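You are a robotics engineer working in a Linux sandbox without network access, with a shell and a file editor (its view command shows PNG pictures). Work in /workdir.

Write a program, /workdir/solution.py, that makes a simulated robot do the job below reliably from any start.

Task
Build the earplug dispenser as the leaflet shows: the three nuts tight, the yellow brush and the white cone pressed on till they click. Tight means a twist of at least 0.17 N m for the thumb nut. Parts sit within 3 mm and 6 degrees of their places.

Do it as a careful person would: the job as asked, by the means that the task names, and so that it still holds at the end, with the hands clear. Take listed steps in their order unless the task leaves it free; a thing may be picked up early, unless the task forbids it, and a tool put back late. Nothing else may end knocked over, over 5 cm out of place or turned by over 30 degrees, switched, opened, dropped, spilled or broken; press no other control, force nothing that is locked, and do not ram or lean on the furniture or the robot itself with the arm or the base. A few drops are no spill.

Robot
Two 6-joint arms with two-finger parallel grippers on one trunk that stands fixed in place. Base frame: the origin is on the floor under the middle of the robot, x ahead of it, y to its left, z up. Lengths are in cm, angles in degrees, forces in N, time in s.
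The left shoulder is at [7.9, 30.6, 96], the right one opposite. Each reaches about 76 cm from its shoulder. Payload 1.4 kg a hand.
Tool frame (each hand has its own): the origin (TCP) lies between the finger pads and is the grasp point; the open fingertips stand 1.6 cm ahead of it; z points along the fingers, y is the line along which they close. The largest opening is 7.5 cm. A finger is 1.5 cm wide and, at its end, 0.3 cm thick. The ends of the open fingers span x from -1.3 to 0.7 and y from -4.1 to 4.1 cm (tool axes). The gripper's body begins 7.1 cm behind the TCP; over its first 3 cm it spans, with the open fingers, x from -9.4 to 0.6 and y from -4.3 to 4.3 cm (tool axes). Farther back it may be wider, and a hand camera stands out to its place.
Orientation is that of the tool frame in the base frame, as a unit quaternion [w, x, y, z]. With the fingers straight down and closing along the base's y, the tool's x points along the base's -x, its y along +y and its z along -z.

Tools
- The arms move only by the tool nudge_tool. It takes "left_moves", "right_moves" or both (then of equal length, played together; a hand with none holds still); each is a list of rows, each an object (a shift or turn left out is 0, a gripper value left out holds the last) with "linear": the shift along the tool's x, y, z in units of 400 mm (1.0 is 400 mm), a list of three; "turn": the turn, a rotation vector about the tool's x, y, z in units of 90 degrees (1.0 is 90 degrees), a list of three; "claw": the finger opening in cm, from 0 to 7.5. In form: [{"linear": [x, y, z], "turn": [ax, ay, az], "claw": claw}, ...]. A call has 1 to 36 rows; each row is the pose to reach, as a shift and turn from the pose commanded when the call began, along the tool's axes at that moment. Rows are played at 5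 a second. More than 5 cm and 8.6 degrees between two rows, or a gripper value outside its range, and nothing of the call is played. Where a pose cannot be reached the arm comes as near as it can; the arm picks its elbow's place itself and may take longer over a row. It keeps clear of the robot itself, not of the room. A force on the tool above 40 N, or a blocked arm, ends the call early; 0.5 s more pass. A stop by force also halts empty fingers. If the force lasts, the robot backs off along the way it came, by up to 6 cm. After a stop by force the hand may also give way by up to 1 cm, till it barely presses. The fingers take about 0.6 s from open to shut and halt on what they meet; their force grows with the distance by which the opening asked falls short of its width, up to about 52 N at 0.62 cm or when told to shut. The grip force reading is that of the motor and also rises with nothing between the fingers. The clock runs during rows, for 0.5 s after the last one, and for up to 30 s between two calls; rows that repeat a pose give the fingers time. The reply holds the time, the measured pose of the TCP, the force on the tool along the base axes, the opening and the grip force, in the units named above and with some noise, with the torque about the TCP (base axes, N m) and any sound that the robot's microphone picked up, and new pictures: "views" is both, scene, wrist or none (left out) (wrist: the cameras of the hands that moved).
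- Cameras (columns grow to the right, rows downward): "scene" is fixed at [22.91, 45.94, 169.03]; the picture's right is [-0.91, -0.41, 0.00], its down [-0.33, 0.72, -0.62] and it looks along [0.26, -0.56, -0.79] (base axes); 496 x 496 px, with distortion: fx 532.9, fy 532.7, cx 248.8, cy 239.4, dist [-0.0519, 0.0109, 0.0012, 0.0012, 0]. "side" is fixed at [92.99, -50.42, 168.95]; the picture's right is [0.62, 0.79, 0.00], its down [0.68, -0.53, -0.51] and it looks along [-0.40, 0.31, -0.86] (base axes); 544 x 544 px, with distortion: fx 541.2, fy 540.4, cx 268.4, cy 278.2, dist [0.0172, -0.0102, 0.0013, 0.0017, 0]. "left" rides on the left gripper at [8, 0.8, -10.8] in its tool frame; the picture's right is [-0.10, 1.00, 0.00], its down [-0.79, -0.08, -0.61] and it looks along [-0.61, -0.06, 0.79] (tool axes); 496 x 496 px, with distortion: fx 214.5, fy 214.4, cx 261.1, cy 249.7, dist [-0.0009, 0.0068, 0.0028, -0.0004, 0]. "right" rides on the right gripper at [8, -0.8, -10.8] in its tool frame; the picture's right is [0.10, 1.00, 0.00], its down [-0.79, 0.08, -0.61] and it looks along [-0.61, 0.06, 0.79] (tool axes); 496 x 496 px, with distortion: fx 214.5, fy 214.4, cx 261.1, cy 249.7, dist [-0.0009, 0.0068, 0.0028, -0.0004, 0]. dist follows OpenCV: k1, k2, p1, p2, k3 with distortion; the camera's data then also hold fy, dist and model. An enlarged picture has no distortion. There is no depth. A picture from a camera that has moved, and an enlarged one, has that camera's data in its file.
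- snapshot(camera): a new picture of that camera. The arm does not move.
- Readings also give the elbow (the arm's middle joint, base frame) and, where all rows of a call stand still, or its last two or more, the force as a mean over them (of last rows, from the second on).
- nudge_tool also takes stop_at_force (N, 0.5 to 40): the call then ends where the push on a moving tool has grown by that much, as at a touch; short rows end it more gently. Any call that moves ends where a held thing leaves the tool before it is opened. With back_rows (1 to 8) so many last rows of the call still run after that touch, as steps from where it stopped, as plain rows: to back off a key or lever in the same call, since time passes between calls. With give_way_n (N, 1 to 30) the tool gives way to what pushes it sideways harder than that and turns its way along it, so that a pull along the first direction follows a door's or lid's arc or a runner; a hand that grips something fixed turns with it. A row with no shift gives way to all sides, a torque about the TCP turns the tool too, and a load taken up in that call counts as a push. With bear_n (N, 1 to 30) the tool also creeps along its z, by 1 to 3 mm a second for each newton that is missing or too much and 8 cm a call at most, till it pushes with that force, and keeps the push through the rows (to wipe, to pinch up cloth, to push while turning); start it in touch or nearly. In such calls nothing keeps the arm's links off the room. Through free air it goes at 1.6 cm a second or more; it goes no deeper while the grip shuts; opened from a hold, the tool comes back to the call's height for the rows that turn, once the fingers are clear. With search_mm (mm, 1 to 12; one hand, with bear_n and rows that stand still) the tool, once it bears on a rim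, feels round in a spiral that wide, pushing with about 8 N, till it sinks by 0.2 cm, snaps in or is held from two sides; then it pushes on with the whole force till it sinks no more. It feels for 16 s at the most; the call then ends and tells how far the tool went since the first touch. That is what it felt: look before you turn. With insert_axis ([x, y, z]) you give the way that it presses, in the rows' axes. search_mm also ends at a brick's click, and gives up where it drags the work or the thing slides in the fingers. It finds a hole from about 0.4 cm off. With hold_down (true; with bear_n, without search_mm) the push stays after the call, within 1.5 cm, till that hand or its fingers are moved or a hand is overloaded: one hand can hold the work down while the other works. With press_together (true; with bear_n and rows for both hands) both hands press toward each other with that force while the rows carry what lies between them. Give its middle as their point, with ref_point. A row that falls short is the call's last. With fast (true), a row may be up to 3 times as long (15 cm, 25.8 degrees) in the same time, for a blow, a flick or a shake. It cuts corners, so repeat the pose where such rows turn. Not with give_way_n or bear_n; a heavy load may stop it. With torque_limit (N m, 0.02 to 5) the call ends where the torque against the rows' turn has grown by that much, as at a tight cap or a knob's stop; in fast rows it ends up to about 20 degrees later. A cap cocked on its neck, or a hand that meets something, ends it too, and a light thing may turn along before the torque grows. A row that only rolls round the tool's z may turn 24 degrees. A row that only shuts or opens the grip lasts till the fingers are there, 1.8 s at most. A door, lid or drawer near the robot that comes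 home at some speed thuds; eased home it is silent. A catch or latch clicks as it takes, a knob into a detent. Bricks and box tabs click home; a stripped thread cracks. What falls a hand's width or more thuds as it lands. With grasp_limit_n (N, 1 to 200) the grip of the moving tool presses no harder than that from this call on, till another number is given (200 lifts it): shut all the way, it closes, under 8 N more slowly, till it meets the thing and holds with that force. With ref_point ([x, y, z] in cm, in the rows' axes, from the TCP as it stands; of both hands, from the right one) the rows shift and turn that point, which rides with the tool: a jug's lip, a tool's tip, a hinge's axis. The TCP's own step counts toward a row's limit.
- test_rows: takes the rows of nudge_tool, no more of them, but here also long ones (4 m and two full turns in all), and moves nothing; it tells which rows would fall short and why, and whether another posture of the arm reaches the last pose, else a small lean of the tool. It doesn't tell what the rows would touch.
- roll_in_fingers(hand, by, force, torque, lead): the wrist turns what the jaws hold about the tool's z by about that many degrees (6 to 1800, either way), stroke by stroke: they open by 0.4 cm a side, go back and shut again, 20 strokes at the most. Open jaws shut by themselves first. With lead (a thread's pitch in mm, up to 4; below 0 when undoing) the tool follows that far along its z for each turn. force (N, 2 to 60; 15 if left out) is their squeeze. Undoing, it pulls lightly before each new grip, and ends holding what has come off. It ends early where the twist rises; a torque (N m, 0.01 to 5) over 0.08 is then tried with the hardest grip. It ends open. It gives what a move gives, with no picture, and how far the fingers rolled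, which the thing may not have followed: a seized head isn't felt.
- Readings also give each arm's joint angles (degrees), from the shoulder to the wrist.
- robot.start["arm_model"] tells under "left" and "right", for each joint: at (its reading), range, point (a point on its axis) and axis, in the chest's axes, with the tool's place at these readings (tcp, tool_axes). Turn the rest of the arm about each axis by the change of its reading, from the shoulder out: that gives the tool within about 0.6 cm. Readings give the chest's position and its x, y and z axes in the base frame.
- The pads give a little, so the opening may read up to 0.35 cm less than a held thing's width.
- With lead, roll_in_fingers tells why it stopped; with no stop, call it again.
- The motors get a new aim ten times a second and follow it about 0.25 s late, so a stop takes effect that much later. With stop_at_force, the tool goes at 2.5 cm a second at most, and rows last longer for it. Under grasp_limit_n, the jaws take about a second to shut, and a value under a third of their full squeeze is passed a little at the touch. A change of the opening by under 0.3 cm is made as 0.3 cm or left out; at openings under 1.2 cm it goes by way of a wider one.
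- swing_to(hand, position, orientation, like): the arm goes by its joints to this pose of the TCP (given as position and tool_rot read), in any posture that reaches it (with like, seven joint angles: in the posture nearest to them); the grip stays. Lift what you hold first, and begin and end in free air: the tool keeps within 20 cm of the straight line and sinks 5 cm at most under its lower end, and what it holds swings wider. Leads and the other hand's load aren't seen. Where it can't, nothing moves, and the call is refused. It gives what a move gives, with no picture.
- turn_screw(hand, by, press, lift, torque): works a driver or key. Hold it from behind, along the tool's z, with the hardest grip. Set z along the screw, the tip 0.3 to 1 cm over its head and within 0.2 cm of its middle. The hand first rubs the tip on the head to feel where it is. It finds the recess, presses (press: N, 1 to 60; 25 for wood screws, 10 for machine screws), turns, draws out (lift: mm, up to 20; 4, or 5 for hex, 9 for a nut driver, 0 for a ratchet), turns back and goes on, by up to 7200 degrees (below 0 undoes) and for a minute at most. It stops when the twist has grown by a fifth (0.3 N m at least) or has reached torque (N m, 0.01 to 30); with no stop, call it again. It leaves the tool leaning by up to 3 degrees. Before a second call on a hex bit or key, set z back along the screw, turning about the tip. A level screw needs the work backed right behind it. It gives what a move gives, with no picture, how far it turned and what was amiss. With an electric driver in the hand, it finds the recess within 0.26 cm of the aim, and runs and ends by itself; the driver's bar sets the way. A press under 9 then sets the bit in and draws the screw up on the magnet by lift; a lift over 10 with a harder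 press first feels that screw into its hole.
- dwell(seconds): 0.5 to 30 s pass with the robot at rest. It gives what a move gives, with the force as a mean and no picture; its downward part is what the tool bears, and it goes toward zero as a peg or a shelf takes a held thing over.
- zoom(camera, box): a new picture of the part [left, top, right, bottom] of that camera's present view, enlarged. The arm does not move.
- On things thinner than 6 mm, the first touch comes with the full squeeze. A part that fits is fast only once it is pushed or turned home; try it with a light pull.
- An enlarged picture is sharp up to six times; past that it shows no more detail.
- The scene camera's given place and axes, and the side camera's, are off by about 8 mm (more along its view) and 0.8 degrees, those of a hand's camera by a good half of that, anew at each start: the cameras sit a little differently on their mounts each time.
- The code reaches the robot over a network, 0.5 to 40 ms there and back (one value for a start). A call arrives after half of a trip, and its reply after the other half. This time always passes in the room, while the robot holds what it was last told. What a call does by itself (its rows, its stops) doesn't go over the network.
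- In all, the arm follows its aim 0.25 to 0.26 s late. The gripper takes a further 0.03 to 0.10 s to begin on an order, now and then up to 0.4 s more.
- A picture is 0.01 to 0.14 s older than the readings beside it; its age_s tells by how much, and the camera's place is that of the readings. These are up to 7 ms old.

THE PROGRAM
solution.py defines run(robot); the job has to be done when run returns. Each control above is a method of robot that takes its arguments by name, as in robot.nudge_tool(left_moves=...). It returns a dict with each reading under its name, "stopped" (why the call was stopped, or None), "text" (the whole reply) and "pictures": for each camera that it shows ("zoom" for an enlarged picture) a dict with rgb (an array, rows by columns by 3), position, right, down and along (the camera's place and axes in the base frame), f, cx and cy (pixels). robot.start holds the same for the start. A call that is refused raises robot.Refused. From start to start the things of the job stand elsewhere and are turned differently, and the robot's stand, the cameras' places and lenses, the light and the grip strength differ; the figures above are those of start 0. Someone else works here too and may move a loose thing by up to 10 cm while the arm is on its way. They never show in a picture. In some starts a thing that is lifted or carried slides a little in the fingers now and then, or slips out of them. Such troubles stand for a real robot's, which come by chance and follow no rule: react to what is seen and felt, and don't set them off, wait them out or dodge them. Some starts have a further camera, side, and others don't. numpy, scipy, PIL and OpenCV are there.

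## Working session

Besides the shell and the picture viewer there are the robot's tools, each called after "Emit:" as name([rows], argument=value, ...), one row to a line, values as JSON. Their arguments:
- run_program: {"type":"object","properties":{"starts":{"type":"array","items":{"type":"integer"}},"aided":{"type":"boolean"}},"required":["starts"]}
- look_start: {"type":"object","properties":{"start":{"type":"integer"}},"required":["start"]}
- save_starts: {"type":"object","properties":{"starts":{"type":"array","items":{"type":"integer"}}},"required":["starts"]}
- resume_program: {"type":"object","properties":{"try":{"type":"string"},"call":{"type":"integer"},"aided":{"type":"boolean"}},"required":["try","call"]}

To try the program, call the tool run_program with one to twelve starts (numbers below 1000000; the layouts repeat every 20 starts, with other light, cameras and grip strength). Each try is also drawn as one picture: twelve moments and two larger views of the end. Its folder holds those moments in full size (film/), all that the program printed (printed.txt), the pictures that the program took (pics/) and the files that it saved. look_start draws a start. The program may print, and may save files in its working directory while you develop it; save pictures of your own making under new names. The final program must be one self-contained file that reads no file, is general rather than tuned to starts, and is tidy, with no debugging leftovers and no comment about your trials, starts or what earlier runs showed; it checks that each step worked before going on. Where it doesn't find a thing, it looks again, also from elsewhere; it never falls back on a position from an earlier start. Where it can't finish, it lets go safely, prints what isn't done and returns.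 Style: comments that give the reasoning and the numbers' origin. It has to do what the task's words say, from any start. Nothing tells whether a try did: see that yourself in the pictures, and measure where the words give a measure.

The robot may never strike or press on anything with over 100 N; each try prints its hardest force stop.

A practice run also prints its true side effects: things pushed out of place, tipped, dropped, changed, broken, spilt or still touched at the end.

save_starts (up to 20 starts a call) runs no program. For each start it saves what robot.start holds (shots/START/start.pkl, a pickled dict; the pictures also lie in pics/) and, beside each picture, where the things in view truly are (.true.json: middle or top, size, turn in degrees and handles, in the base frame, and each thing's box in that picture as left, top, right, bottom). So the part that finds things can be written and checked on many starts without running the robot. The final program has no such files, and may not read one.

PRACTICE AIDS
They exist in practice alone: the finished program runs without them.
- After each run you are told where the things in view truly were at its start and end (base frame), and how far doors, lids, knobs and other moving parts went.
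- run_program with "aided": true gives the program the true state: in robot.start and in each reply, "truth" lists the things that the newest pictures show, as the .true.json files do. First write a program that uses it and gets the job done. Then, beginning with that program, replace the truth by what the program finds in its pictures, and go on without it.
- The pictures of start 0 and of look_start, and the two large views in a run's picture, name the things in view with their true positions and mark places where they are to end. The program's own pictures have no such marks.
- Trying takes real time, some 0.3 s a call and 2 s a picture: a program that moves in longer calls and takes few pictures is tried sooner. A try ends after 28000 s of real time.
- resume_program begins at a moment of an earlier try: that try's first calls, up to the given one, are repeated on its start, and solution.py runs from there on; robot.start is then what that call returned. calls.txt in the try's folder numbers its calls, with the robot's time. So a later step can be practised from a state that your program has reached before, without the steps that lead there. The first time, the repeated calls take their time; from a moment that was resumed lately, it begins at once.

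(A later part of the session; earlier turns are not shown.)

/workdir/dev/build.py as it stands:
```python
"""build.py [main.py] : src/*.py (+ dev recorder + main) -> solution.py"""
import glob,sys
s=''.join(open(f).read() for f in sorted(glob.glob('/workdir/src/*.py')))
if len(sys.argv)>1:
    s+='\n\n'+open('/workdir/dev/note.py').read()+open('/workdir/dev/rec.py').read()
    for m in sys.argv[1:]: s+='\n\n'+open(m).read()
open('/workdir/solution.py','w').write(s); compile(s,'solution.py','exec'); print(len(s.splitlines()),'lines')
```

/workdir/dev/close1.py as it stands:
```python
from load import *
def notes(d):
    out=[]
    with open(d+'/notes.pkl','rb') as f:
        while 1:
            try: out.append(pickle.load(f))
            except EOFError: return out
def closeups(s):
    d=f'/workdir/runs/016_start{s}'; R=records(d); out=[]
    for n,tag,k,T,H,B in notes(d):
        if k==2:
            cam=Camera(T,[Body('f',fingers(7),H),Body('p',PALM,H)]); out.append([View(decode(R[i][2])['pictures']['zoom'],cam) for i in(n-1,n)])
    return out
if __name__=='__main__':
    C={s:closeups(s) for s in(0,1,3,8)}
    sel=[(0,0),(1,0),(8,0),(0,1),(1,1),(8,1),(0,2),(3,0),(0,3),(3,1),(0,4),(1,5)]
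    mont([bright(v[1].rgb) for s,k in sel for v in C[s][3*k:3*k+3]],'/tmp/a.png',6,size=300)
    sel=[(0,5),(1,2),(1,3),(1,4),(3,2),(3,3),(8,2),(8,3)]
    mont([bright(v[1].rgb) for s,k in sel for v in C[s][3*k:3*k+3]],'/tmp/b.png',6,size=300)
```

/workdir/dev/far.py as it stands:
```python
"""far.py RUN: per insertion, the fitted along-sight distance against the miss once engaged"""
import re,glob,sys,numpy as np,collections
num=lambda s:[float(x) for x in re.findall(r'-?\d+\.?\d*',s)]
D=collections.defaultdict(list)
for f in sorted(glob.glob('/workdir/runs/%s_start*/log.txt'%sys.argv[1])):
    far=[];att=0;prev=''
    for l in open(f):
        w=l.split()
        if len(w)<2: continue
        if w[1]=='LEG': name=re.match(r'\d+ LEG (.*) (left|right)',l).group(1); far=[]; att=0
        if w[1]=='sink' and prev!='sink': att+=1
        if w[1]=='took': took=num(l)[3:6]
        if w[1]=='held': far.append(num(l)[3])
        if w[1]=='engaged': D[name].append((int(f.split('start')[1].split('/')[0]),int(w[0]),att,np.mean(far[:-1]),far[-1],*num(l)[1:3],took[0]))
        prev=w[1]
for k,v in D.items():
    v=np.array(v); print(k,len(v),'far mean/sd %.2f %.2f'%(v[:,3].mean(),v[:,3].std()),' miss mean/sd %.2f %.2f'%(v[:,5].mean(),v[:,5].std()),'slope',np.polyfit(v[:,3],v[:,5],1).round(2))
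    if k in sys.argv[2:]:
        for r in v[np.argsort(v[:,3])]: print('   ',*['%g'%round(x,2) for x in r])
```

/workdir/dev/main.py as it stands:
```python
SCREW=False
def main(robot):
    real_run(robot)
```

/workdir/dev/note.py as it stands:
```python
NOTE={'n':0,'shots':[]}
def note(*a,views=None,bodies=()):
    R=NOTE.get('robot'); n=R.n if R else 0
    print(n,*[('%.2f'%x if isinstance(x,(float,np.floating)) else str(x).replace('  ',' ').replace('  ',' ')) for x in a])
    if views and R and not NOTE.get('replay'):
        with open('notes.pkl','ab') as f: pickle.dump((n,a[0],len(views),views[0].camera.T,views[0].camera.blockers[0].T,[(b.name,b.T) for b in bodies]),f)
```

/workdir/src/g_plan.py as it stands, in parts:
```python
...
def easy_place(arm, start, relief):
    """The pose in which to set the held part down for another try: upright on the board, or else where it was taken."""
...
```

```bash
cd /workdir && free -m; cat /sys/fs/cgroup/memory.max /sys/fs/cgroup/memory.peak 2>/dev/null; nproc; df -h /workdir | tail -1; for d in runs/029_start*; do echo $d $(stat -c '%w' $d/log.txt | cut -c12-19) $(stat -c '%y' $d/log.txt | cut -c12-19) $(cat $d/printed.txt | tail -1 | cut -c1-150); done; cd dev; timeout 560 python t_hunt.py 0 2 3 6 7 11 12 15
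```

```text
               total        used        free      shared  buff/cache   available
Mem:            3984         321        3532          13         360        3663
Swap:              0           0           0
2
/dev/vda        252G  4.8G   77G   6% /
runs/029_start147 18:00:08 18:54:59 real 3291 {'zoom': (312, 464), 'swing_to': (2, 2), 'nudge_tool': (467, 2148)}
runs/029_start149 18:00:22 18:38:31 real 2289 {'zoom': (232, 333), 'swing_to': (10, 10), 'nudge_tool': (288, 1316)}
runs/029_start150 18:00:08 19:01:03 real 3656 {'zoom': (336, 527), 'swing_to': (2, 2), 'nudge_tool': (478, 2431)}
runs/029_start153 18:01:15 18:43:07 real 2511 {'zoom': (306, 411), 'swing_to': (3, 6), 'nudge_tool': (324, 1431)}
runs/029_start154 18:00:11 19:01:27 real 3676 {'zoom': (314, 447), 'swing_to': (2, 2), 'nudge_tool': (483, 2567)}
runs/029_start155 18:01:06 18:37:40 real 2194 {'zoom': (194, 256), 'swing_to': (3, 3), 'nudge_tool': (270, 1342)}
runs/029_start157 18:00:59 19:02:37 real 3698 {'zoom': (310, 449), 'swing_to': (2, 2), 'nudge_tool': (498, 2565)}
runs/029_start158 18:01:04 18:49:59 real 2935 {'zoom': (314, 489), 'swing_to': (2, 2), 'nudge_tool': (387, 1787)}
0:126s/386M 2:126s/388M 6:111s/420M 3:127s/388M 7:128s/388M 11:126s/388M 12:130s/387M 15:128s/381M 
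0 |loe 53 43t90 40 (30) |she 61 57 54 (17) |tht 59 58 51t21 |coe 52t125 (21) |brh 56 (26) |tue 32t12 (16) |lid 46 (22)
1 |loe 56 52 39t90 (20) |she 57 55 54 (16) |tht 62 62 44 |coe 47 (18) |brh 40t91 (26) |tue 40 (16) |lid 48 (23)
2 |loe 53 49 38 (31) |she 64 57 47t91 (14) |tht 60 57 44 |coe 46 (21) |brh 53 (26) |tue 40 (21) |lid 51t10 (22)
3 |loe 50 49 44 (29) |she 62 58 49 (21) |tht 59 56 49t90 (21) |coe 42 (19) |brh 57 (24) |tue 34t10 (17) |lid 49t13 (22)
4 |loe 54 50 49 (30) |she 63 62 58 (17) |tht 62 61 61 (22) |coe 45 (21) |brh 49 (28) |tue 37t9 (28) |lid 50 (23)
5 |loe 49 48 46 (23) |she 61 56 45 (25) |tht 62 59t22 57t60 |coe 46 (17) |brh 57 (21) |tue 38 (16) |lid 50t11 (24)
6 |loe 50 49 49 (29) |she 61 55 41t90 (26) |tht 55 54t56 52 (28) |coe 52t125 (27) |brh 55 (27) |tue 36 (16) |lid 48 (24)
7 |loe 54 49 47 (30) |she 63 63 58 (21) |tht 58 51 48t90 |coe 38 (20) |brh 52 (27) |tue 39t8 (13) |lid 49 (24)
8 |loe 44 43 42 (29) |she 50 50 50 (19) |tht 60 60 57 |coe 46 (19) |brh 52 (25) |tue 37 (15) |lid 45 (22)
9 |loe 54 50 49 (25) |she 62 61 54t90 |tht 60 59 57 (24) |coe 43 (19) |brh 55 (26) |tue 46t8 (28) |lid 48 (23)
10 |loe 46 35 30t92 (28) |she 55 54 53 (20) |tht 61@-15,-24 54 53 (20) |coe 39 (22) |brh 46 (24) |tue 28@16,17t26 (22) |lid 47 (21)
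11 |loe 53 53 48 (31) |she 64 59 47 (16) |tht 58 56 50t30 |coe 40 (20) |brh 44t89 (21) |tue 24 (24) |lid 52t9 (24)
12 |loe 51 47 45 (28) |she 60 58 54 (16) |tht 56 54 48t59 (24) |coe 49t124 (25) |brh 48 (27) |tue 36t9 (26) |lid 46t13 (22)
13 |loe 49 45 45 (28) |she 57 54 53 (19) |tht 58 57@-18,-24 44 |coe 35 (18) |brh 51 (23) |tue 30t8 (14) |lid 46 (21)
14 |loe 48 44t88 43 (29) |she 56 55 48 (21) |tht 60 60 46t90 |coe 43 (21) |brh 52 (26) |tue 35 (17) |lid 48t16 (21)
15 |loe 50 48 47 (24) |she 54 51 45 (15) |tht 57 56 54 |coe 48 (21) |brh 43t88 (26) |tue 42t8 (14) |lid 46 (23)
16 |loe 47 43 37 (26) |she 60 55 50 (20) |tht 59 53t22 53t55 |coe 45 (26) |brh 53 (27) |tue 35 (25) |lid 46 (22)
17 |loe 55 51 50 (27) |she 61 60 47t91 (19) |tht 64 61 49t89 |coe 44 (19) |brh 50 (23) |tue 39 (24) |lid 51t10 (23)
18 |loe 51 46 42 (23) |she 63 54 37 (35) |tht 60 57 54 (21) |coe 41 (21) |brh 53 (24) |tue 40t9 (18) |lid 48 (23)
19 |loe 49 44 38 (27) |she 59 55 54 (23) |tht 58 55 49 |coe 42 (24) |brh 54 (24) |tue 30t15 (26) |lid 46 (22)
3
```

```bash
cd /workdir && sed -i 's/^SCREW=False/SCREW=True/' dev/main.py && python dev/build.py dev/common.py dev/main.py && rm -rf runs/*/pics
```

```text
2292 lines
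```

Emit:
run_program(starts=[169,173,175,172,162,164,167,179])

```text
start 169: the program ran to its end; ended at 1907 s after 1019 calls; force stops 0; side effects: none; picture: runs/030_start169/film.png
truly, at the start (base frame, cm): catch cup middle [31.5, -12.0, 76.4], turned -90.0 degrees; long sleeve middle [32.2, 12.6, 76.2], turned -161.0 degrees; long sleeve middle [27.5, -18.7, 77.3], turned 52.0 degrees; long sleeve middle [35.4, 12.7, 76.2], turned 177.0 degrees; axle plate middle [47.6, -8.0, 77.1], turned -90.0 degrees; glide ring middle [39.0, 5.5, 76.2], turned -90.0 degrees; dosing wheel middle [50.0, 5.0, 77.5], turned -90.0 degrees; short sleeve middle [29.7, -28.7, 76.6], turned -2.0 degrees; short sleeve middle [31.1, -46.4, 76.6], turned -57.0 degrees; short sleeve middle [23.9, -50.9, 74.8], turned 87.0 degrees; collar plate middle [47.6, -45.5, 76.0], turned -90.0 degrees; hopper tube middle [60.7, -59.2, 78.5], turned -27.0 degrees; hopper lid middle [40.0, -59.5, 76.6], turned -90.0 degrees; sign card middle [30.0, -21.5, 77.2], turned -90.0 degrees; thumb nut middle [24.2, -29.8, 74.8], turned -109.0 degrees; thumb nut middle [26.7, -45.3, 75.9], turned -66.0 degrees
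truly, at the end (base frame, cm): catch cup middle [43.4, -26.9, 77.2], turned -135.0 degrees; long sleeve middle [52.8, -26.9, 78.1], turned 148.0 degrees; long sleeve middle [43.9, -33.1, 78.1], turned -97.0 degrees; long sleeve middle [43.9, -20.8, 78.1], turned 138.0 degrees; axle plate middle [47.8, -26.9, 82.3], turned -90.0 degrees; glide ring middle [46.2, -26.9, 81.2], turned -129.0 degrees; dosing wheel middle [46.1, -26.9, 83.9], turned -90.0 degrees; short sleeve middle [44.0, -20.8, 82.4], turned 66.0 degrees; short sleeve middle [52.8, -26.9, 82.4], turned 4.0 degrees; short sleeve middle [44.0, -33.1, 82.4], turned -96.0 degrees; collar plate middle [47.6, -26.9, 84.7], turned -90.0 degrees; hopper tube middle [46.1, -27.0, 88.4], turned -2.0 degrees; hopper lid middle [46.1, -27.1, 93.1], turned -44.0 degrees; sign card middle [37.8, -21.5, 78.0], turned -90.0 degrees; thumb nut middle [43.9, -33.2, 85.2], turned -119.0 degrees; thumb nut middle [43.9, -20.8, 85.2], turned -46.0 degrees
 real 4798 {'zoom': (332, 443), 'swing_to': (6, 12), 'nudge_tool': (681, 3634)}

start 173: the program ran to its end; ended at 2316 s after 1156 calls; force stops 0; side effects: none; picture: runs/030_start173/film.png
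truly, at the start (base frame, cm): catch cup middle [46.5, 3.0, 76.4], turned -90.0 degrees; long sleeve middle [46.6, 31.3, 76.2], turned 45.0 degrees; long sleeve middle [47.9, -6.5, 77.3], turned 36.0 degrees; long sleeve middle [40.7, 30.5, 76.2], turned -150.0 degrees; axle plate middle [62.6, 7.0, 77.1], turned -90.0 degrees; glide ring middle [54.0, 20.5, 76.2], turned -90.0 degrees; dosing wheel middle [65.0, 20.0, 77.5], turned -90.0 degrees; short sleeve middle [47.2, -31.6, 76.6], turned -50.0 degrees; short sleeve middle [50.5, -30.5, 76.6], turned -90.0 degrees; short sleeve middle [50.5, -35.5, 76.6], turned -90.0 degrees; collar plate middle [62.6, -30.5, 76.0], turned -90.0 degrees; hopper tube middle [72.4, -52.2, 78.6], turned 116.0 degrees; hopper lid middle [55.0, -44.5, 76.6], turned -90.0 degrees; sign card middle [45.0, -6.5, 77.2], turned -90.0 degrees; thumb nut middle [46.1, -13.6, 75.9], turned 38.0 degrees; thumb nut middle [74.5, -21.7, 74.8], turned 101.0 degrees
truly, at the end (base frame, cm): catch cup middle [58.3, -12.0, 77.2], turned -109.0 degrees; long sleeve middle [58.8, -5.8, 78.1], turned 13.0 degrees; long sleeve middle [67.7, -11.9, 78.1], turned 32.0 degrees; long sleeve middle [59.0, -18.2, 78.1], turned 173.0 degrees; axle plate middle [62.7, -11.9, 82.3], turned -89.0 degrees; glide ring middle [61.0, -12.0, 81.2], turned -115.0 degrees; dosing wheel middle [61.0, -12.0, 83.9], turned -90.0 degrees; short sleeve middle [67.8, -11.9, 82.4], turned -31.0 degrees; short sleeve middle [59.0, -18.2, 82.4], turned -73.0 degrees; short sleeve middle [58.8, -5.8, 82.4], turned -50.0 degrees; collar plate middle [62.7, -11.9, 84.7], turned -89.0 degrees; hopper tube middle [61.1, -11.9, 88.4], turned 148.0 degrees; hopper lid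 middle [61.1, -11.9, 93.1], turned -56.0 degrees; sign card middle [52.7, -6.7, 78.0], turned -89.0 degrees; thumb nut middle [67.7, -11.9, 85.2], turned 10.0 degrees; thumb nut middle [59.0, -18.3, 85.2], turned 81.0 degrees
 real 6006 {'zoom': (358, 481), 'swing_to': (2, 2), 'nudge_tool': (796, 4771)}

start 175: the program ran to its end; ended at 2242 s after 1089 calls; force stops 0; side effects: none; picture: runs/030_start175/film.png
truly, at the start (base frame, cm): catch cup middle [46.5, -2.0, 76.4], turned -90.0 degrees; long sleeve middle [47.6, -8.6, 77.3], turned -125.0 degrees; long sleeve middle [48.2, 25.0, 76.2], turned 167.0 degrees; long sleeve middle [42.1, 19.2, 77.3], turned 33.0 degrees; axle plate middle [62.6, 2.0, 77.1], turned -90.0 degrees; glide ring middle [54.0, 15.5, 76.2], turned -90.0 degrees; dosing wheel middle [65.0, 15.0, 77.5], turned -90.0 degrees; short sleeve middle [74.8, -22.1, 75.5], turned -104.0 degrees; short sleeve middle [47.0, -19.4, 76.6], turned -20.0 degrees; short sleeve middle [50.5, -40.5, 76.6], turned -90.0 degrees; collar plate middle [62.6, -35.5, 76.0], turned -90.0 degrees; hopper tube middle [75.7, -47.3, 78.5], turned 166.0 degrees; hopper lid middle [56.4, -54.0, 76.6], turned 0.0 degrees; sign card middle [45.0, -11.5, 77.2], turned -90.0 degrees; thumb nut middle [45.7, -24.3, 75.9], turned 43.0 degrees; thumb nut middle [44.8, -35.5, 75.9], turned -90.0 degrees
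truly, at the end (base frame, cm): catch cup middle [58.6, -17.0, 77.2], turned -110.0 degrees; long sleeve middle [67.6, -17.0, 78.1], turned -135.0 degrees; long sleeve middle [58.8, -23.1, 78.1], turned 145.0 degrees; long sleeve middle [58.9, -10.7, 78.1], turned 8.0 degrees; axle plate middle [62.7, -16.9, 82.3], turned -90.0 degrees; glide ring middle [61.0, -17.0, 81.2], turned -121.0 degrees; dosing wheel middle [61.0, -16.9, 83.9], turned -92.0 degrees; short sleeve middle [58.9, -23.1, 82.4], turned -118.0 degrees; short sleeve middle [67.7, -17.0, 82.4], turned -21.0 degrees; short sleeve middle [58.9, -10.8, 82.4], turned -59.0 degrees; collar plate middle [62.6, -16.9, 84.7], turned -90.0 degrees; hopper tube middle [75.7, -47.3, 78.5], turned 166.0 degrees; hopper lid middle [56.4, -54.0, 76.6], turned 0.0 degrees; sign card middle [52.8, -11.4, 78.0], turned -90.0 degrees; thumb nut middle [58.8, -23.2, 85.2], turned 76.0 degrees; thumb nut middle [67.7, -17.0, 85.2], turned -87.0 degrees
 real 5267 {'zoom': (344, 476), 'swing_to': (5, 7), 'nudge_tool': (740, 4011)}

start 172: the program ran to its end; ended at 2488 s after 1255 calls; force stops 0; side effects: none; picture: runs/030_start172/film.png
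truly, at the start (base frame, cm): catch cup middle [46.5, 3.0, 76.4], turned -90.0 degrees; long sleeve middle [47.3, 28.5, 76.2], turned 116.0 degrees; long sleeve middle [52.7, 29.3, 76.2], turned -65.0 degrees; long sleeve middle [43.3, 19.1, 77.3], turned 56.0 degrees; axle plate middle [62.6, 7.0, 77.1], turned -90.0 degrees; glide ring middle [54.0, 20.5, 76.2], turned -90.0 degrees; dosing wheel middle [65.0, 20.0, 77.5], turned -90.0 degrees; short sleeve middle [44.1, -20.4, 76.6], turned -129.0 degrees; short sleeve middle [44.4, -31.2, 76.6], turned -45.0 degrees; short sleeve middle [50.5, -35.5, 76.6], turned -90.0 degrees; collar plate middle [62.6, -30.5, 76.0], turned -90.0 degrees; hopper tube middle [75.2, -46.0, 78.6], turned -90.0 degrees; hopper lid middle [55.3, -52.0, 76.2], turned 99.0 degrees; sign card middle [45.0, -6.5, 77.2], turned -90.0 degrees; thumb nut middle [43.8, -13.6, 75.9], turned -85.0 degrees; thumb nut middle [40.5, -35.5, 75.2], turned 83.0 degrees
truly, at the end (base frame, cm): catch cup middle [58.5, -12.2, 77.2], turned -111.0 degrees; long sleeve middle [59.1, -5.9, 78.1], turned 81.0 degrees; long sleeve middle [59.0, -18.4, 78.1], turned -125.0 degrees; long sleeve middle [67.8, -12.3, 78.1], turned 15.0 degrees; axle plate middle [62.8, -12.2, 82.3], turned -91.0 degrees; dosing wheel middle [61.2, -12.2, 83.9], turned -92.0 degrees; short sleeve middle [67.8, -12.3, 82.4], turned -127.0 degrees; short sleeve middle [59.1, -6.0, 82.4], turned -18.0 degrees; short sleeve middle [58.9, -18.4, 82.4], turned -66.0 degrees; collar plate middle [62.9, -12.2, 84.7], turned -91.0 degrees; hopper tube middle [75.3, -46.0, 78.6], turned -90.0 degrees; hopper lid middle [55.3, -52.4, 76.1], turned 99.0 degrees; sign card middle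 [45.0, -6.5, 77.2], turned -90.0 degrees; thumb nut middle [59.2, -6.0, 85.2], turned -108.0 degrees; thumb nut middle [58.9, -18.4, 85.2], turned 157.0 degrees; thumb nut middle [67.8, -12.3, 85.2], turned -95.0 degrees
 real 6066 {'zoom': (442, 547), 'swing_to': (4, 6), 'nudge_tool': (809, 4727)}

start 162: the program ran to its end; ended at 2397 s after 1160 calls; force stops 0; side effects: none; picture: runs/030_start162/film.png
truly, at the start (base frame, cm): catch cup middle [46.5, 3.0, 76.4], turned -90.0 degrees; long sleeve middle [39.6, 15.8, 76.2], turned 38.0 degrees; long sleeve middle [72.6, 25.1, 76.2], turned -118.0 degrees; long sleeve middle [48.1, -12.5, 77.3], turned -51.0 degrees; axle plate middle [62.6, 7.0, 77.1], turned -90.0 degrees; glide ring middle [54.0, 20.5, 76.2], turned -90.0 degrees; dosing wheel middle [65.0, 20.0, 77.5], turned -90.0 degrees; short sleeve middle [39.2, -18.5, 74.8], turned 86.0 degrees; short sleeve middle [48.7, -32.6, 76.6], turned 7.0 degrees; short sleeve middle [50.5, -35.5, 76.6], turned -90.0 degrees; collar plate middle [62.6, -30.5, 76.0], turned -90.0 degrees; hopper tube middle [75.6, -41.4, 78.0], turned -30.0 degrees; hopper lid middle [50.4, -53.3, 76.1], turned -144.0 degrees; sign card middle [45.0, -6.5, 77.2], turned -90.0 degrees; thumb nut middle [47.8, -23.8, 75.9], turned -176.0 degrees; thumb nut middle [74.5, -26.3, 74.8], turned 156.0 degrees
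truly, at the end (base frame, cm): catch cup middle [58.9, -12.4, 77.2], turned -110.0 degrees; long sleeve middle [68.3, -12.2, 78.1], turned -1.0 degrees; long sleeve middle [59.6, -18.4, 78.1], turned -156.0 degrees; long sleeve middle [59.5, -6.1, 78.1], turned -47.0 degrees; axle plate middle [63.4, -12.2, 82.3], turned -89.0 degrees; glide ring middle [61.8, -12.2, 81.2], turned -119.0 degrees; dosing wheel middle [61.8, -12.2, 83.9], turned -90.0 degrees; short sleeve middle [59.7, -18.5, 82.4], turned 46.0 degrees; short sleeve middle [68.4, -12.1, 82.4], turned 29.0 degrees; short sleeve middle [59.5, -6.1, 82.4], turned -58.0 degrees; collar plate middle [63.4, -12.2, 84.7], turned -89.0 degrees; hopper tube middle [61.9, -12.3, 88.4], turned 11.0 degrees; hopper lid middle [61.9, -12.2, 93.1], turned -96.0 degrees; sign card middle [53.4, -6.9, 78.0], turned -89.0 degrees; thumb nut middle [68.4, -12.2, 85.2], turned 172.0 degrees; thumb nut middle [59.6, -18.5, 85.2], turned 137.0 degrees
 real 5992 {'zoom': (362, 518), 'swing_to': (4, 5), 'nudge_tool': (794, 4682)}

start 164: the program ran to its end; ended at 2215 s after 1099 calls; force stops 0; side effects: none; picture: runs/030_start164/film.png
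truly, at the start (base frame, cm): catch cup middle [46.5, 3.0, 76.4], turned -90.0 degrees; long sleeve middle [39.9, 10.1, 76.2], turned 110.0 degrees; long sleeve middle [56.0, 30.1, 76.2], turned -64.0 degrees; long sleeve middle [41.6, 19.8, 77.3], turned 67.0 degrees; axle plate middle [62.6, 7.0, 77.1], turned -90.0 degrees; glide ring middle [54.0, 20.5, 76.2], turned -90.0 degrees; dosing wheel middle [65.0, 20.0, 77.5], turned -90.0 degrees; short sleeve middle [41.6, -18.0, 76.6], turned -112.0 degrees; short sleeve middle [46.1, -20.0, 76.6], turned -28.0 degrees; short sleeve middle [48.5, -36.4, 76.6], turned 110.0 degrees; collar plate middle [62.6, -30.5, 76.0], turned -90.0 degrees; hopper tube middle [72.0, -50.7, 78.6], turned -87.0 degrees; hopper lid middle [57.0, -44.6, 76.6], turned 106.0 degrees; sign card middle [45.0, -6.5, 77.2], turned -90.0 degrees; thumb nut middle [45.7, -14.3, 75.9], turned -96.0 degrees; thumb nut middle [42.4, -24.6, 75.9], turned -66.0 degrees
truly, at the end (base frame, cm): catch cup middle [58.3, -12.2, 77.2], turned -110.0 degrees; long sleeve middle [58.9, -5.9, 78.1], turned 92.0 degrees; long sleeve middle [59.1, -18.3, 78.1], turned -115.0 degrees; long sleeve middle [67.7, -12.1, 78.1], turned 29.0 degrees; axle plate middle [62.8, -12.1, 82.3], turned -89.0 degrees; glide ring middle [61.2, -12.1, 81.2], turned -118.0 degrees; dosing wheel middle [61.2, -12.0, 83.9], turned -93.0 degrees; short sleeve middle [67.8, -12.0, 82.4], turned -113.0 degrees; short sleeve middle [58.9, -5.9, 82.4], turned -16.0 degrees; short sleeve middle [59.1, -18.3, 82.4], turned 127.0 degrees; collar plate middle [62.7, -12.0, 84.7], turned -89.0 degrees; hopper tube middle [61.1, -12.1, 88.4], turned -48.0 degrees; hopper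 lid middle [61.1, -12.1, 93.1], turned 136.0 degrees; sign card middle [52.8, -6.6, 78.0], turned -90.0 degrees; thumb nut middle [59.0, -18.3, 85.2], turned -133.0 degrees; thumb nut middle [58.9, -5.9, 85.2], turned -82.0 degrees
 real 5474 {'zoom': (334, 457), 'swing_to': (3, 3), 'nudge_tool': (762, 4262)}

start 167: the program ran to its end; ended at 2311 s after 1141 calls; force stops 0; side effects: none; picture: runs/030_start167/film.png
truly, at the start (base frame, cm): catch cup middle [46.5, 3.0, 76.4], turned -90.0 degrees; long sleeve middle [43.9, 16.5, 77.3], turned 154.0 degrees; long sleeve middle [55.7, 29.2, 76.2], turned 88.0 degrees; long sleeve middle [48.4, 27.7, 76.2], turned -44.0 degrees; axle plate middle [62.6, 7.0, 77.1], turned -90.0 degrees; glide ring middle [54.0, 20.5, 76.2], turned -90.0 degrees; dosing wheel middle [65.0, 20.0, 77.5], turned -90.0 degrees; short sleeve middle [45.7, -13.5, 76.6], turned -107.0 degrees; short sleeve middle [48.6, -30.9, 76.6], turned 86.0 degrees; short sleeve middle [50.5, -35.5, 76.6], turned -90.0 degrees; collar plate middle [62.6, -30.5, 76.0], turned -90.0 degrees; hopper tube middle [75.4, -46.6, 78.5], turned 85.0 degrees; hopper lid middle [55.1, -47.1, 76.6], turned -151.0 degrees; sign card middle [45.0, -6.5, 77.2], turned -90.0 degrees; thumb nut middle [42.2, -31.0, 75.9], turned -50.0 degrees; thumb nut middle [40.1, -20.4, 75.2], turned 93.0 degrees
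truly, at the end (base frame, cm): catch cup middle [58.6, -12.3, 77.2], turned -110.0 degrees; long sleeve middle [67.8, -12.1, 78.1], turned 119.0 degrees; long sleeve middle [59.2, -18.5, 78.1], turned 28.0 degrees; long sleeve middle [58.9, -6.1, 78.1], turned -76.0 degrees; axle plate middle [62.8, -12.2, 82.3], turned -89.0 degrees; glide ring middle [61.2, -12.2, 81.2], turned -118.0 degrees; dosing wheel middle [61.2, -12.3, 83.9], turned -85.0 degrees; short sleeve middle [67.9, -12.1, 82.4], turned -113.0 degrees; short sleeve middle [59.2, -18.5, 82.4], turned 95.0 degrees; short sleeve middle [58.9, -6.1, 82.4], turned -55.0 degrees; collar plate middle [62.9, -12.2, 84.7], turned -89.0 degrees; hopper tube middle [61.3, -12.3, 88.4], turned 123.0 degrees; hopper lid middle [61.3, -12.2, 93.1], turned -114.0 degrees; sign card middle [52.9, -6.9, 78.0], turned -88.0 degrees; thumb nut middle [59.0, -6.1, 85.2], turned -16.0 degrees; thumb nut middle [59.2, -18.5, 85.2], turned -79.0 degrees
 real 5862 {'zoom': (346, 471), 'swing_to': (2, 2), 'nudge_tool': (793, 4638)}

start 179: the program ran to its end; ended at 1739 s after 852 calls; force stops 0; side effects: none; picture: runs/030_start179/film.png
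truly, at the start (base frame, cm): catch cup middle [46.5, 3.0, 76.4], turned -90.0 degrees; long sleeve middle [40.0, 11.4, 76.2], turned -80.0 degrees; long sleeve middle [59.5, 30.7, 76.2], turned -52.0 degrees; long sleeve middle [67.8, 29.1, 76.2], turned 72.0 degrees; axle plate middle [62.6, 7.0, 77.1], turned -90.0 degrees; glide ring middle [54.0, 20.5, 76.2], turned -90.0 degrees; dosing wheel middle [65.0, 20.0, 77.5], turned -90.0 degrees; short sleeve middle [47.3, -14.8, 76.6], turned 116.0 degrees; short sleeve middle [46.2, -19.9, 76.6], turned 8.0 degrees; short sleeve middle [53.6, -35.7, 76.6], turned -113.0 degrees; collar plate middle [62.6, -30.5, 76.0], turned -90.0 degrees; hopper tube middle [66.4, -51.3, 78.9], turned -49.0 degrees; hopper lid middle [55.0, -44.5, 76.6], turned -90.0 degrees; sign card middle [45.0, -6.5, 77.2], turned -90.0 degrees; thumb nut middle [39.8, -18.5, 74.8], turned 165.0 degrees; thumb nut middle [74.0, -31.3, 74.8], turned 6.0 degrees
truly, at the end (base frame, cm): catch cup middle [58.1, -12.0, 77.2], turned -110.0 degrees; long sleeve middle [67.6, -12.1, 78.1], turned -98.0 degrees; long sleeve middle [58.7, -18.2, 78.1], turned -111.0 degrees; long sleeve middle [58.8, -5.9, 78.1], turned 35.0 degrees; axle plate middle [62.6, -12.0, 82.3], turned -90.0 degrees; glide ring middle [61.0, -12.0, 81.2], turned -105.0 degrees; dosing wheel middle [61.0, -12.0, 83.9], turned -90.0 degrees; short sleeve middle [58.8, -18.3, 82.4], turned 105.0 degrees; short sleeve middle [67.6, -12.0, 82.4], turned 26.0 degrees; short sleeve middle [58.8, -5.9, 82.4], turned -82.0 degrees; collar plate middle [62.6, -12.0, 84.7], turned -90.0 degrees; hopper tube middle [66.4, -51.4, 78.9], turned -49.0 degrees; hopper lid middle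 [55.0, -44.5, 76.6], turned -90.0 degrees; sign card middle [45.0, -6.5, 77.2], turned -90.0 degrees; thumb nut middle [58.8, -5.8, 85.2], turned 125.0 degrees; thumb nut middle [74.0, -31.3, 74.8], turned 6.0 degrees
 real 4410 {'zoom': (288, 407), 'swing_to': (3, 3), 'nudge_tool': (561, 3264)}
```

```bash
cd /workdir; rm -rf runs/*/pics; for s in 169 173 175 172 162 164 167 179; do echo == $s; grep "TROUBLE\|STOP\|Stopped\|Not done\|built\|Error" runs/030_start$s/log.txt | cut -c1-230; done
```

```text
== 169
706 STOP ['the right forearm leant on something, up to 47 N', 'hardest press of base, trunk or arm so far: 32 N', 'stops so far: 1', 'stopped in row 8 (right hand): the arm was blocked (forearm on something outside); the commanded
707 TROUBLE stopped in row 8 (right hand): the arm was blocked (forearm on something outside); the commanded pose is now the measured one
722 STOP ['the right forearm leant on something, up to 40 N', 'hardest press of base, trunk or arm so far: 40 N', 'stops so far: 2', 'stopped in row 4 (right hand): the arm was blocked (forearm on something outside); the commanded
723 TROUBLE stopped in row 4 (right hand): the arm was blocked (forearm on something outside); the commanded pose is now the measured one
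842 STOP ['hardest press of base, trunk or arm so far: 40 N', 'stops so far: 2', 'stopped in row 3 (right hand): the held thing left the tool; the commanded pose is now the measured one']
989 STOP ['hardest press of base, trunk or arm so far: 40 N', 'stops so far: 2', 'stopped in row 3 (right hand): the held thing left the tool; the commanded pose is now the measured one']
The dispenser is built.
== 173
The dispenser is built.
== 175
334 STOP []
380 STOP ['stopped in row 3 (right hand): the held thing left the tool; the commanded pose is now the measured one']
503 STOP ['stopped in row 3 (right hand): the held thing left the tool; the commanded pose is now the measured one']
894 TROUBLE the brush can't be reached
1044 TROUBLE the tube can't be reached
1045 TROUBLE the tube can't be reached
1055 TROUBLE the tube can't be reached
1056 TROUBLE the tube can't be reached
1063 TROUBLE the tube can't be reached
1070 TROUBLE the tube can't be reached
1077 TROUBLE the tube can't be reached
1087 TROUBLE the tube can't be reached
Stopped: the tube can't be reached.
Not done: tube, lid.
== 172
409 STOP ['stopped in row 3 (right hand): the held thing left the tool; the commanded pose is now the measured one']
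497 TROUBLE the glide ring would not go in
508 TROUBLE the glide ring is not where it was seen
820 STOP ['stopped in row 3 (left hand): the held thing left the tool; the commanded pose is now the measured one']
1082 TROUBLE the brush is not where it was seen
1145 TROUBLE the brush can't be reached
1158 TROUBLE the brush can't be reached
1177 TROUBLE the brush can't be reached
1202 TROUBLE the brush can't be reached
1221 TROUBLE the brush can't be reached
1240 TROUBLE the brush can't be reached
1253 TROUBLE the brush can't be reached
Stopped: the brush can't be reached.
Not done: brush, cone, card, tube, lid.
== 162
404 STOP ['stopped in row 3 (right hand): the held thing left the tool; the commanded pose is now the measured one']
513 STOP ['stopped in row 15 (right hand): the held thing left the tool; the commanded pose is now the measured one']
514 TROUBLE the thumb nut slipped out of the fingers
The dispenser is built.
== 164
483 STOP ['stopped in row 3 (right hand): the held thing left the tool; the commanded pose is now the measured one']
The dispenser is built.
== 167
227 TROUBLE the axle plate is not where it was seen
The dispenser is built.
== 179
397 STOP ['stopped in row 3 (left hand): the held thing left the tool; the commanded pose is now the measured one']
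800 TROUBLE the thumb nut can't be reached
808 TROUBLE the thumb nut can't be reached
815 TROUBLE the thumb nut can't be reached
822 TROUBLE the thumb nut can't be reached
829 TROUBLE the thumb nut can't be reached
836 TROUBLE the thumb nut can't be reached
843 TROUBLE the thumb nut can't be reached
850 TROUBLE the thumb nut can't be reached
Stopped: the thumb nut can't be reached.
Not done: thumb nut, brush, cone, card, tube, lid.
```

```bash
cd /workdir && for p in "179 785 815" "175 880 900" "175 1030 1060" "172 1070 1180"; do set -- $p; echo == $1; awk -v a=$2 -v b=$3 '$1>=a && $1<=b' runs/030_start$1/log.txt | cut -c1-150; done
```

```text
== 179
785 tighten 95 [ 0.04 -0.01 0.02 -0.01 0.05 0.06 0.04 0.13] 2.23
790 settle 3 1.74
795 tighten 24 [0.16 0.29 0.32 0.4 ] 2.23
800 look left 0.53 0.52 2.05 [-0.08 0.09 -0.09 0.24 0.01 0.38]
800 nut 0.63 9.28 [-0.09 -0.28 0. 0. 0. -0.44]
800 SAVED real 4287
800 LEG thumb nut right inf True 1291.90
800 TROUBLE the thumb nut can't be reached
805 look right 0.59 0.59 4.83 [-0.15 -0.11 0.07 -0.21 0.17 -0.02]
808 look right 0.56 0.58 3.27 [-0.05 -0.12 0.01 -0.12 -0.01 0.06]
808 found thumb nut 0.59 [ 12.96 -19.6 -0.35] 1.58
808 LEG thumb nut right inf True 1660.80
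808 TROUBLE the thumb nut can't be reached
812 look right 0.59 0.60 3.86 [-0.12 -0.02 0.06 -0.13 0.1 0.02]
815 look right 0.56 0.57 3.45 [-0.06 -0.12 0.01 -0.18 0.02 0.07]
815 found thumb nut 0.58 [ 12.86 -19.6 -0.27] 2.99
815 LEG thumb nut right inf True 1672.30
815 TROUBLE the thumb nut can't be reached
== 175
880 settle 1 1.05
882 settle 1 0.35
883 took brush right 1.17 58.70 [ 0.04 0.02 0.01 -0.1 -0.24 0.32]
887 look right 0.48 0.48 4.51 [ 0.03 0.16 -0.14 0.15 -0.24 0.18]
887 held brush 0.62 0.58 0.05 [-0.04 0. -0.08] [-0.03 2.49 -0.18]
888 settle 0 0.70
888 down 0.65 [-0.08 -0.2 0.64 -0.23 0.26 0.1 ] [2.1, 1.3, 0.5]
889 down 0.02 [-0.28 -0.15 0.01 -0.27 0.16 0.13] [-1.6, -0.4, 0.9]
891 LEG brush right 12.04 False 1874.50
894 look right 0.47 0.47 2.48 [ 0.08 -0.02 -0.03 -0.09 -0.24 0.06]
894 refit brush 0.68 [-17.13 11.69 0.61] 89.99
894 TROUBLE the brush can't be reached
895 LEG brush left 13.09 False 716.30
899 look left 0.47 0.45 1.62 [ 0.02 0.06 0.07 0.01 -0.01 0.01]
899 refit brush 0.66 [-17.17 11.75 0.62] 90.09
== 175
1034 settle 4 1.25
1034 sink [0.15 0.11 0.48] [-1.8, -0.6, -1.3]
1035 sink [-0. 0.01 -0.65] [-4.4, -1.4, -1.1]
1037 look right 0.46 0.46 1.06 [-0.01 0.03 -0.02 0. -0.05 -0.06]
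1037 held card 0.71 0.63 -0.02 [ 0. -0.02 -0.03] [0.2 0.16 0.2 ]
1037 engaged [ 0.02 0.02 -0.62]
1037 down 0.08 [ 0.01 0.01 0.08 -1.02 0.77 0.15] [-4.4, -1.4, -1.1]
1041 look right 0.52 0.54 1.60 [ 0.01 0.02 0.06 -0.08 -0.03 -0.13]
1041 confirm card 0.76 [-0.02 -0.01 0.05 -0.2 -0.3 -0.07]
1041 SAVED real 5153
1041 LEG tube right 8.50 True 2147.90
1044 look right 0.69 0.76 1.22 [-0.04 -0.02 -0.04 0.08 0.09 -0.13]
1044 refit tube 0.69 [ 14.3 -30.35 -0.6 ] 8.37
1044 TROUBLE the tube can't be reached
1045 LEG tube right inf True 2159.20
1045 TROUBLE the tube can't be reached
1049 look right 0.68 0.73 1.01 [-0.02 0.03 -0. 0.08 0.03 -0.03]
1052 look right 0.56 0.58 2.11 [-0.1 -0.09 0.02 -0.02 0.11 -0.16]
1052 found tube 0.46 [ 14.74 -30.3 3.47] 8.13
1052 LEG tube right 10.55 True 2169.90
1055 look right 0.70 0.56 1.91 [-0.02 0.11 -0.07 0.17 0.12 0.08]
1055 refit tube 0.67 [ 14.16 -30.37 -0.8 ] 8.55
1055 TROUBLE the tube can't be reached
1056 LEG tube right inf True 2178.40
1056 TROUBLE the tube can't be reached
1060 look right 0.69 0.75 1.43 [-0.01 -0.02 0.01 0.06 -0.01 -0.16]
== 172
1070 settle 1 0.99
1074 tighten 16 [0.25 0.28 0.35] 2.24
1079 look right 0.55 0.55 1.52 [ 0.02 0.14 -0.03 -0.01 -0.08 0.16]
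1079 nut 0.61 9.29 [ 0.24 -0.22 0. 0. 0. -0.83]
1079 SAVED real 5667
1079 LEG brush right 9.32 True 2226.80
1082 look right 0.72 0.73 2.60 [-0. -0.19 -0.03 -0.04 0. -0.21]
1082 refit brush 0.05 [ 13.42 -16.99 -1.11] 0.01
1082 TROUBLE the brush is not where it was seen
1086 look right 0.64 0.65 1.35 [ 0.01 -0.01 0.06 0.06 -0.09 0.03]
1089 look right 0.60 0.61 2.27 [-0.02 -0.05 -0.02 0.06 0.1 -0.26]
1097 look right 0.73 0.70 1.64 [ 0.03 0.03 0.04 0.1 -0.16 0.09]
1105 look right 0.57 0.63 1.74 [-0.02 0.01 0.06 -0.02 -0.12 0.03]
1113 look right 0.57 0.61 2.10 [-0.06 0.07 0.02 0.06 -0.11 0.13]
1122 look left 0.52 0.58 2.23 [-0.02 -0.01 0.05 0.13 -0.19 0.11]
1130 look left 0.50 0.54 2.20 [ 0. -0.03 0.01 -0.24 -0.12 0.06]
1138 look left 0.51 0.56 2.02 [ 0.06 -0.01 0.04 0.18 -0.2 -0.15]
1142 look right 0.50 0.50 2.44 [ 0.03 0.18 -0.04 0.16 0.03 0.2 ]
1145 look right 0.54 0.53 2.16 [-0.08 -0.1 -0.03 -0.14 0.07 -0.21]
1145 closer brush 0.26 [ 7.07 -55.53 0.15] 0.30 [ 6.82 -55.69 -0.28] 88.10
1145 found brush 0.30 [ 6.82 -55.69 -0.28] 88.10
1145 LEG brush right inf True 2301.30
1145 TROUBLE the brush can't be reached
1149 look right 0.58 0.58 0.56 [ 0.01 0.03 -0. 0.05 -0. 0.04]
1152 look right 0.59 0.59 0.90 [-0.03 -0.04 -0.01 -0.07 0.04 -0.08]
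1155 look right 0.51 0.51 1.80 [ 0.02 0.13 -0.03 0.12 0.03 0.14]
1158 look right 0.48 0.48 0.99 [-0.02 -0.05 -0. -0.07 0.01 -0.1 ]
1158 closer brush 0.23 [ 6.9 -55.38 -0.11] 0.33 [ 6.87 -55.78 -0.25] 89.35
1158 found brush 0.33 [ 6.87 -55.78 -0.25] 89.35
1158 LEG brush right inf True 2324.10
1158 TROUBLE the brush can't be reached
1162 look right 0.58 0.58 0.38 [ 0. 0.02 -0.01 0.04 0.02 0.02]
1165 look right 0.47 0.47 1.72 [-0.04 -0.07 -0.01 -0.11 0.04 -0.16]
1168 look right 0.48 0.48 1.62 [ 0.03 0.12 -0.01 0.1 -0.02 0.12]
1171 look right 0.52 0.52 0.61 [-0.02 -0.03 -0.01 -0.03 0.01 -0.06]
1171 closer brush 0.24 [ 7.5 -55.71 -0.14] 0.30 [ 6.85 -55.78 -0.32] 87.88
1174 look right 0.42 0.42 0.83 [ 0.01 0.05 -0.01 0.05 0.02 0.09]
1177 look right 0.52 0.52 1.83 [-0.05 -0.09 -0.01 -0.11 0.01 -0.19]
1177 closer brush 0.23 [ 6.32 -54.97 -0.05] 0.23 [ 8.95 -54.88 -0.21] 93.01
1177 found brush 0.30 [ 6.85 -55.78 -0.32] 87.88
1177 LEG brush right inf True 2355.40
1177 TROUBLE the brush can't be reached
```

```bash
cd /workdir && grep "found\|closer" runs/030_start172/log.txt | head -20 | cut -c1-120; awk '$1>=400 && $1<=560' runs/030_start172/log.txt | grep -v " look " | cut -c1-150; cd dev; timeout 200 python show.py 030/172 look 1075 1090
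```

```text
71 found short sleeve 0.64 [-16.91 -8.41 1.55] 0.05
71 found short sleeve 0.58 [-16.61 -19.21 1.57] 0.15
71 found thumb nut 0.58 [-17.23 -1.61 0.82] 3.52
71 found short sleeve 0.56 [-10.52 -23.51 1.58] 0.34
71 found long sleeve 0.54 [-17.7 31.09 2.26] 0.11
71 found long sleeve 0.51 [-8.3 41.3 1.14] 0.64
71 found long sleeve 0.51 [-13.7 40.5 1.13] 0.40
71 found thumb nut 0.50 [-16.21 -23.54 0.76] 3.16
71 found cone 0.48 [-18.04 -42.85 0.29] 123.02
71 found brush 0.48 [ 12.7 -16.11 0.1 ] 1.01
71 found lid 0.48 [ -5.69 -40.04 1.11] 12.64
78 closer tube 0.37 [ 14.17 -33.99 3.53] 0.49 [ 14.22 -34.03 3.46] 8.95
78 found tube 0.49 [ 14.22 -34.03 3.46] 8.95
84 closer thumb nut 0.33 [-20.74 -23.61 -0.33] 0.60 [-20.49 -23.51 0.07] 59.40
84 found thumb nut 0.60 [-20.49 -23.51 0.07] 59.40
515 found glide ring 0.53 [-5.36 34.46 0.3 ] 1.17
1145 closer brush 0.26 [ 7.07 -55.53 0.15] 0.30 [ 6.82 -55.69 -0.28] 88.10
1145 found brush 0.30 [ 6.82 -55.69 -0.28] 88.10
1158 closer brush 0.23 [ 6.9 -55.38 -0.11] 0.33 [ 6.87 -55.78 -0.25] 89.35
1158 found brush 0.33 [ 6.87 -55.78 -0.25] 89.35
400 confirm short sleeve 0.63 [ 0.09 -0.03 -0.12 -0.1 0.97 -0. ]
400 SAVED real 2076
400 LEG glide ring right 2.88 True 693.20
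403 refit glide ring 0.74 [-6.92 32.57 0.72] 0.26
406 refit glide ring 0.74 [-6.97 32.63 0.74] 0.22
407 settle 0 0.68
408 settle 0 0.19
409 STOP ['stopped in row 3 (right hand): the held thing left the tool; the commanded pose is now the measured one']
410 took glide ring right 2.43 54.40 [-0.05 0.02 -0.01 -0.26 0.07 -0.09]
414 held glide ring 0.64 0.63 0.04 [ 0.01 0. -0. ] [ 0.19 2.39 -0.26]
419 settle 4 1.21
421 held glide ring 0.66 0.64 0.04 [ 0.01 0. -0. ] [ 0.35 2.38 -0.48]
424 settle 3 1.16
424 sink [0.09 0.03 0.64] [-0.2, -1.2, -0.5]
425 sink [-0.07 -0.02 -0.2 ] [-0.4, 0.6, 0.5]
426 sink [-0.14 -0.06 -0.39] [-2.9, -1.3, 2.2]
427 sink [-0.13 -0.06 -0.41] [-0.7, -0.6, 2.6]
428 sink [-0.11 -0.09 -0.43] [-1.1, -1.1, 3.3]
429 sink [-0.1 -0.07 -0.49] [-2.8, -1.2, 2.0]
431 held glide ring 0.60 0.65 0.57 [-0.17 -0.01 0.3 ] [ 0.17 2.7 -0.22]
431 engaged [ 0.32 0.12 -0.32]
434 held glide ring 0.64 0.65 0.96 [-0.39 -0.02 0.65] [ 0.05 1.22 -0.04]
438 settle 3 1.03
438 sink [ 0.12 -0.01 0.57] [-0.6, 0.4, -0.9]
439 sink [-0.01 -0.01 -0.1 ] [0.7, -1.4, -0.7]
440 sink [-0.05 -0.04 -0.28] [-3.9, -0.8, 2.9]
441 sink [-0.04 -0.02 -0.28] [-3.7, 0.2, 3.8]
442 sink [-0.02 -0.01 -0.28] [-3.5, -1.4, 1.7]
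443 sink [-0.02 0.02 -0.29] [-3.5, -0.9, 2.0]
444 sink [-0. 0.03 -0.3 ] [-4.1, -1.0, 1.9]
448 held glide ring 0.63 0.67 1.14 [-0.48 -0.02 0.8 ] [0.01 0.98 0.01]
450 settle 2 0.27
450 sink [0.1 0.03 0.52] [0.7, 0.8, 0.4]
451 sink [-0.02 -0.02 -0.12] [-0.5, -0.6, -0.1]
452 sink [-0.06 -0.03 -0.27] [-4.0, -0.7, 3.0]
453 sink [-0.04 -0.01 -0.29] [-3.5, -0.2, 2.7]
454 sink [-0.03 -0.02 -0.3 ] [-3.2, -0.7, 3.3]
455 sink [-0.01 -0.02 -0.29] [-2.7, -0.6, 3.1]
456 sink [ 0. 0. -0.31] [-2.0, -1.6, 4.1]
460 held glide ring 0.64 0.66 1.08 [-0.45 -0. 0.75] [-0.02 0.89 0.04]
464 settle 3 1.08
464 sink [0.16 0.07 0.63] [0.8, 0.2, 0.4]
465 sink [ 0.05 0.02 -0.1 ] [0.8, -0.8, -0.2]
466 sink [ 0.03 0. -0.25] [-3.6, -0.7, 2.6]
467 sink [ 0.04 0.01 -0.27] [-3.0, -0.9, 1.3]
468 sink [ 0.03 0.05 -0.3 ] [-3.5, -0.7, 2.7]
469 sink [ 0.04 0.03 -0.29] [-4.2, -1.9, 2.5]
470 sink [ 0.06 0.04 -0.29] [-3.5, -0.6, 2.5]
474 held glide ring 0.68 0.64 0.03 [ 0.01 -0.01 -0.01] [ 0.24 2.51 -0.32]
477 settle 2 1.05
477 sink [0.16 0.07 0.69] [1.3, 0.3, -0.6]
478 sink [ 0.02 0. -0.16] [-1.5, -1.3, -0.1]
479 sink [-0.04 -0.04 -0.34] [-4.3, -1.4, 3.7]
480 sink [-0.04 -0.03 -0.37] [-6.5, -2.0, 3.4]
481 sink [-0.05 -0.03 -0.38] [-5.9, -0.7, 4.4]
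482 sink [-0.05 -0.01 -0.4 ] [-5.1, -2.4, 4.6]
483 sink [-0.04 -0.01 -0.4 ] [-5.8, -2.7, 4.0]
487 held glide ring 0.58 0.66 0.45 [-0.11 -0.01 0.2 ] [-0.03 2.52 0.06]
489 settle 1 0.94
489 sink [0.05 0.04 0.42] [-1.7, 0.1, -0.2]
490 sink [-0.02 0.01 -0.1 ] [-1.2, -0.1, -0.5]
491 sink [-0.05 -0.03 -0.25] [-3.2, -0.8, 2.6]
492 sink [-0.02 -0. -0.26] [-3.9, -1.3, 2.6]
493 sink [ 0.01 -0.04 -0.26] [-3.4, -1.1, 2.7]
494 sink [ 0.01 -0.01 -0.27] [-3.9, -1.3, 3.3]
495 sink [ 0.03 0.01 -0.29] [-3.4, -0.6, 2.3]
497 TROUBLE the glide ring would not go in
500 held glide ring 0.42 0.58 -2.48 [ 1.93 -0.08 -1.61] [ 2.49 5.71 -3.54]
502 settle 1 0.40
502 down 0.65 [-0.08 -0.05 0.65 -0.23 0.13 -0.16] [1.1, 1.0, 0.2]
503 down 0.05 [ 0.16 0.15 0.05 0.1 -0.45 0.24] [0.5, 0.6, -0.4]
505 LEG glide ring right 4.49 True 893.80
508 refit glide ring 0.25 [-7.1 32.46 0.79] 0.00
508 TROUBLE the glide ring is not where it was seen
515 found glide ring 0.53 [-5.36 34.46 0.3 ] 1.17
515 LEG glide ring left 9.54 False 354.20
519 refit glide ring 0.50 [-5.45 34.49 -0.03] 0.05
522 refit glide ring 0.50 [-5.42 34.51 -0.06] 0.08
523 settle 0 0.61
526 settle 2 0.67
527 took glide ring left 2.43 54.60 [ 0.06 0.07 -0.02 -0.38 -0.1 0.06]
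531 held glide ring 0.62 0.52 0.28 [-0.03 -0.01 0.08] [-0.19 0.58 0.08]
532 settle 0 0.72
532 down 0.48 [-0.12 0.09 0.48 -0.06 0.18 0.05] [-1.6, 0.8, -1.2]
533 down 0.05 [ 0.06 -0.07 0.05 0.01 0.01 -0.02] [0.0, -0.2, 0.0]
535 LEG glide ring right 3.10 True 921.00
539 refit glide ring 0.66 [-16.91 20.13 -0.04] 0.14
542 refit glide ring 0.64 [-16.91 20.13 -0.04] 0.11
543 settle 0 0.67
544 settle 0 0.83
545 took glide ring right 2.43 52.00 [ 0.06 0.08 0.02 0.27 -0.15 0.17]
549 held glide ring 0.67 0.62 0.18 [-0.06 0. -0. ] [-0.02 0.66 0.01]
557 settle 7 0.86
559 held glide ring 0.68 0.63 0.16 [-0.06 -0. -0.01] [ 0.04 0.7 -0.03]
560 settle 1 0.89
560 sink [0.09 0.02 0.61] [0.5, -0.1, -0.4]
```

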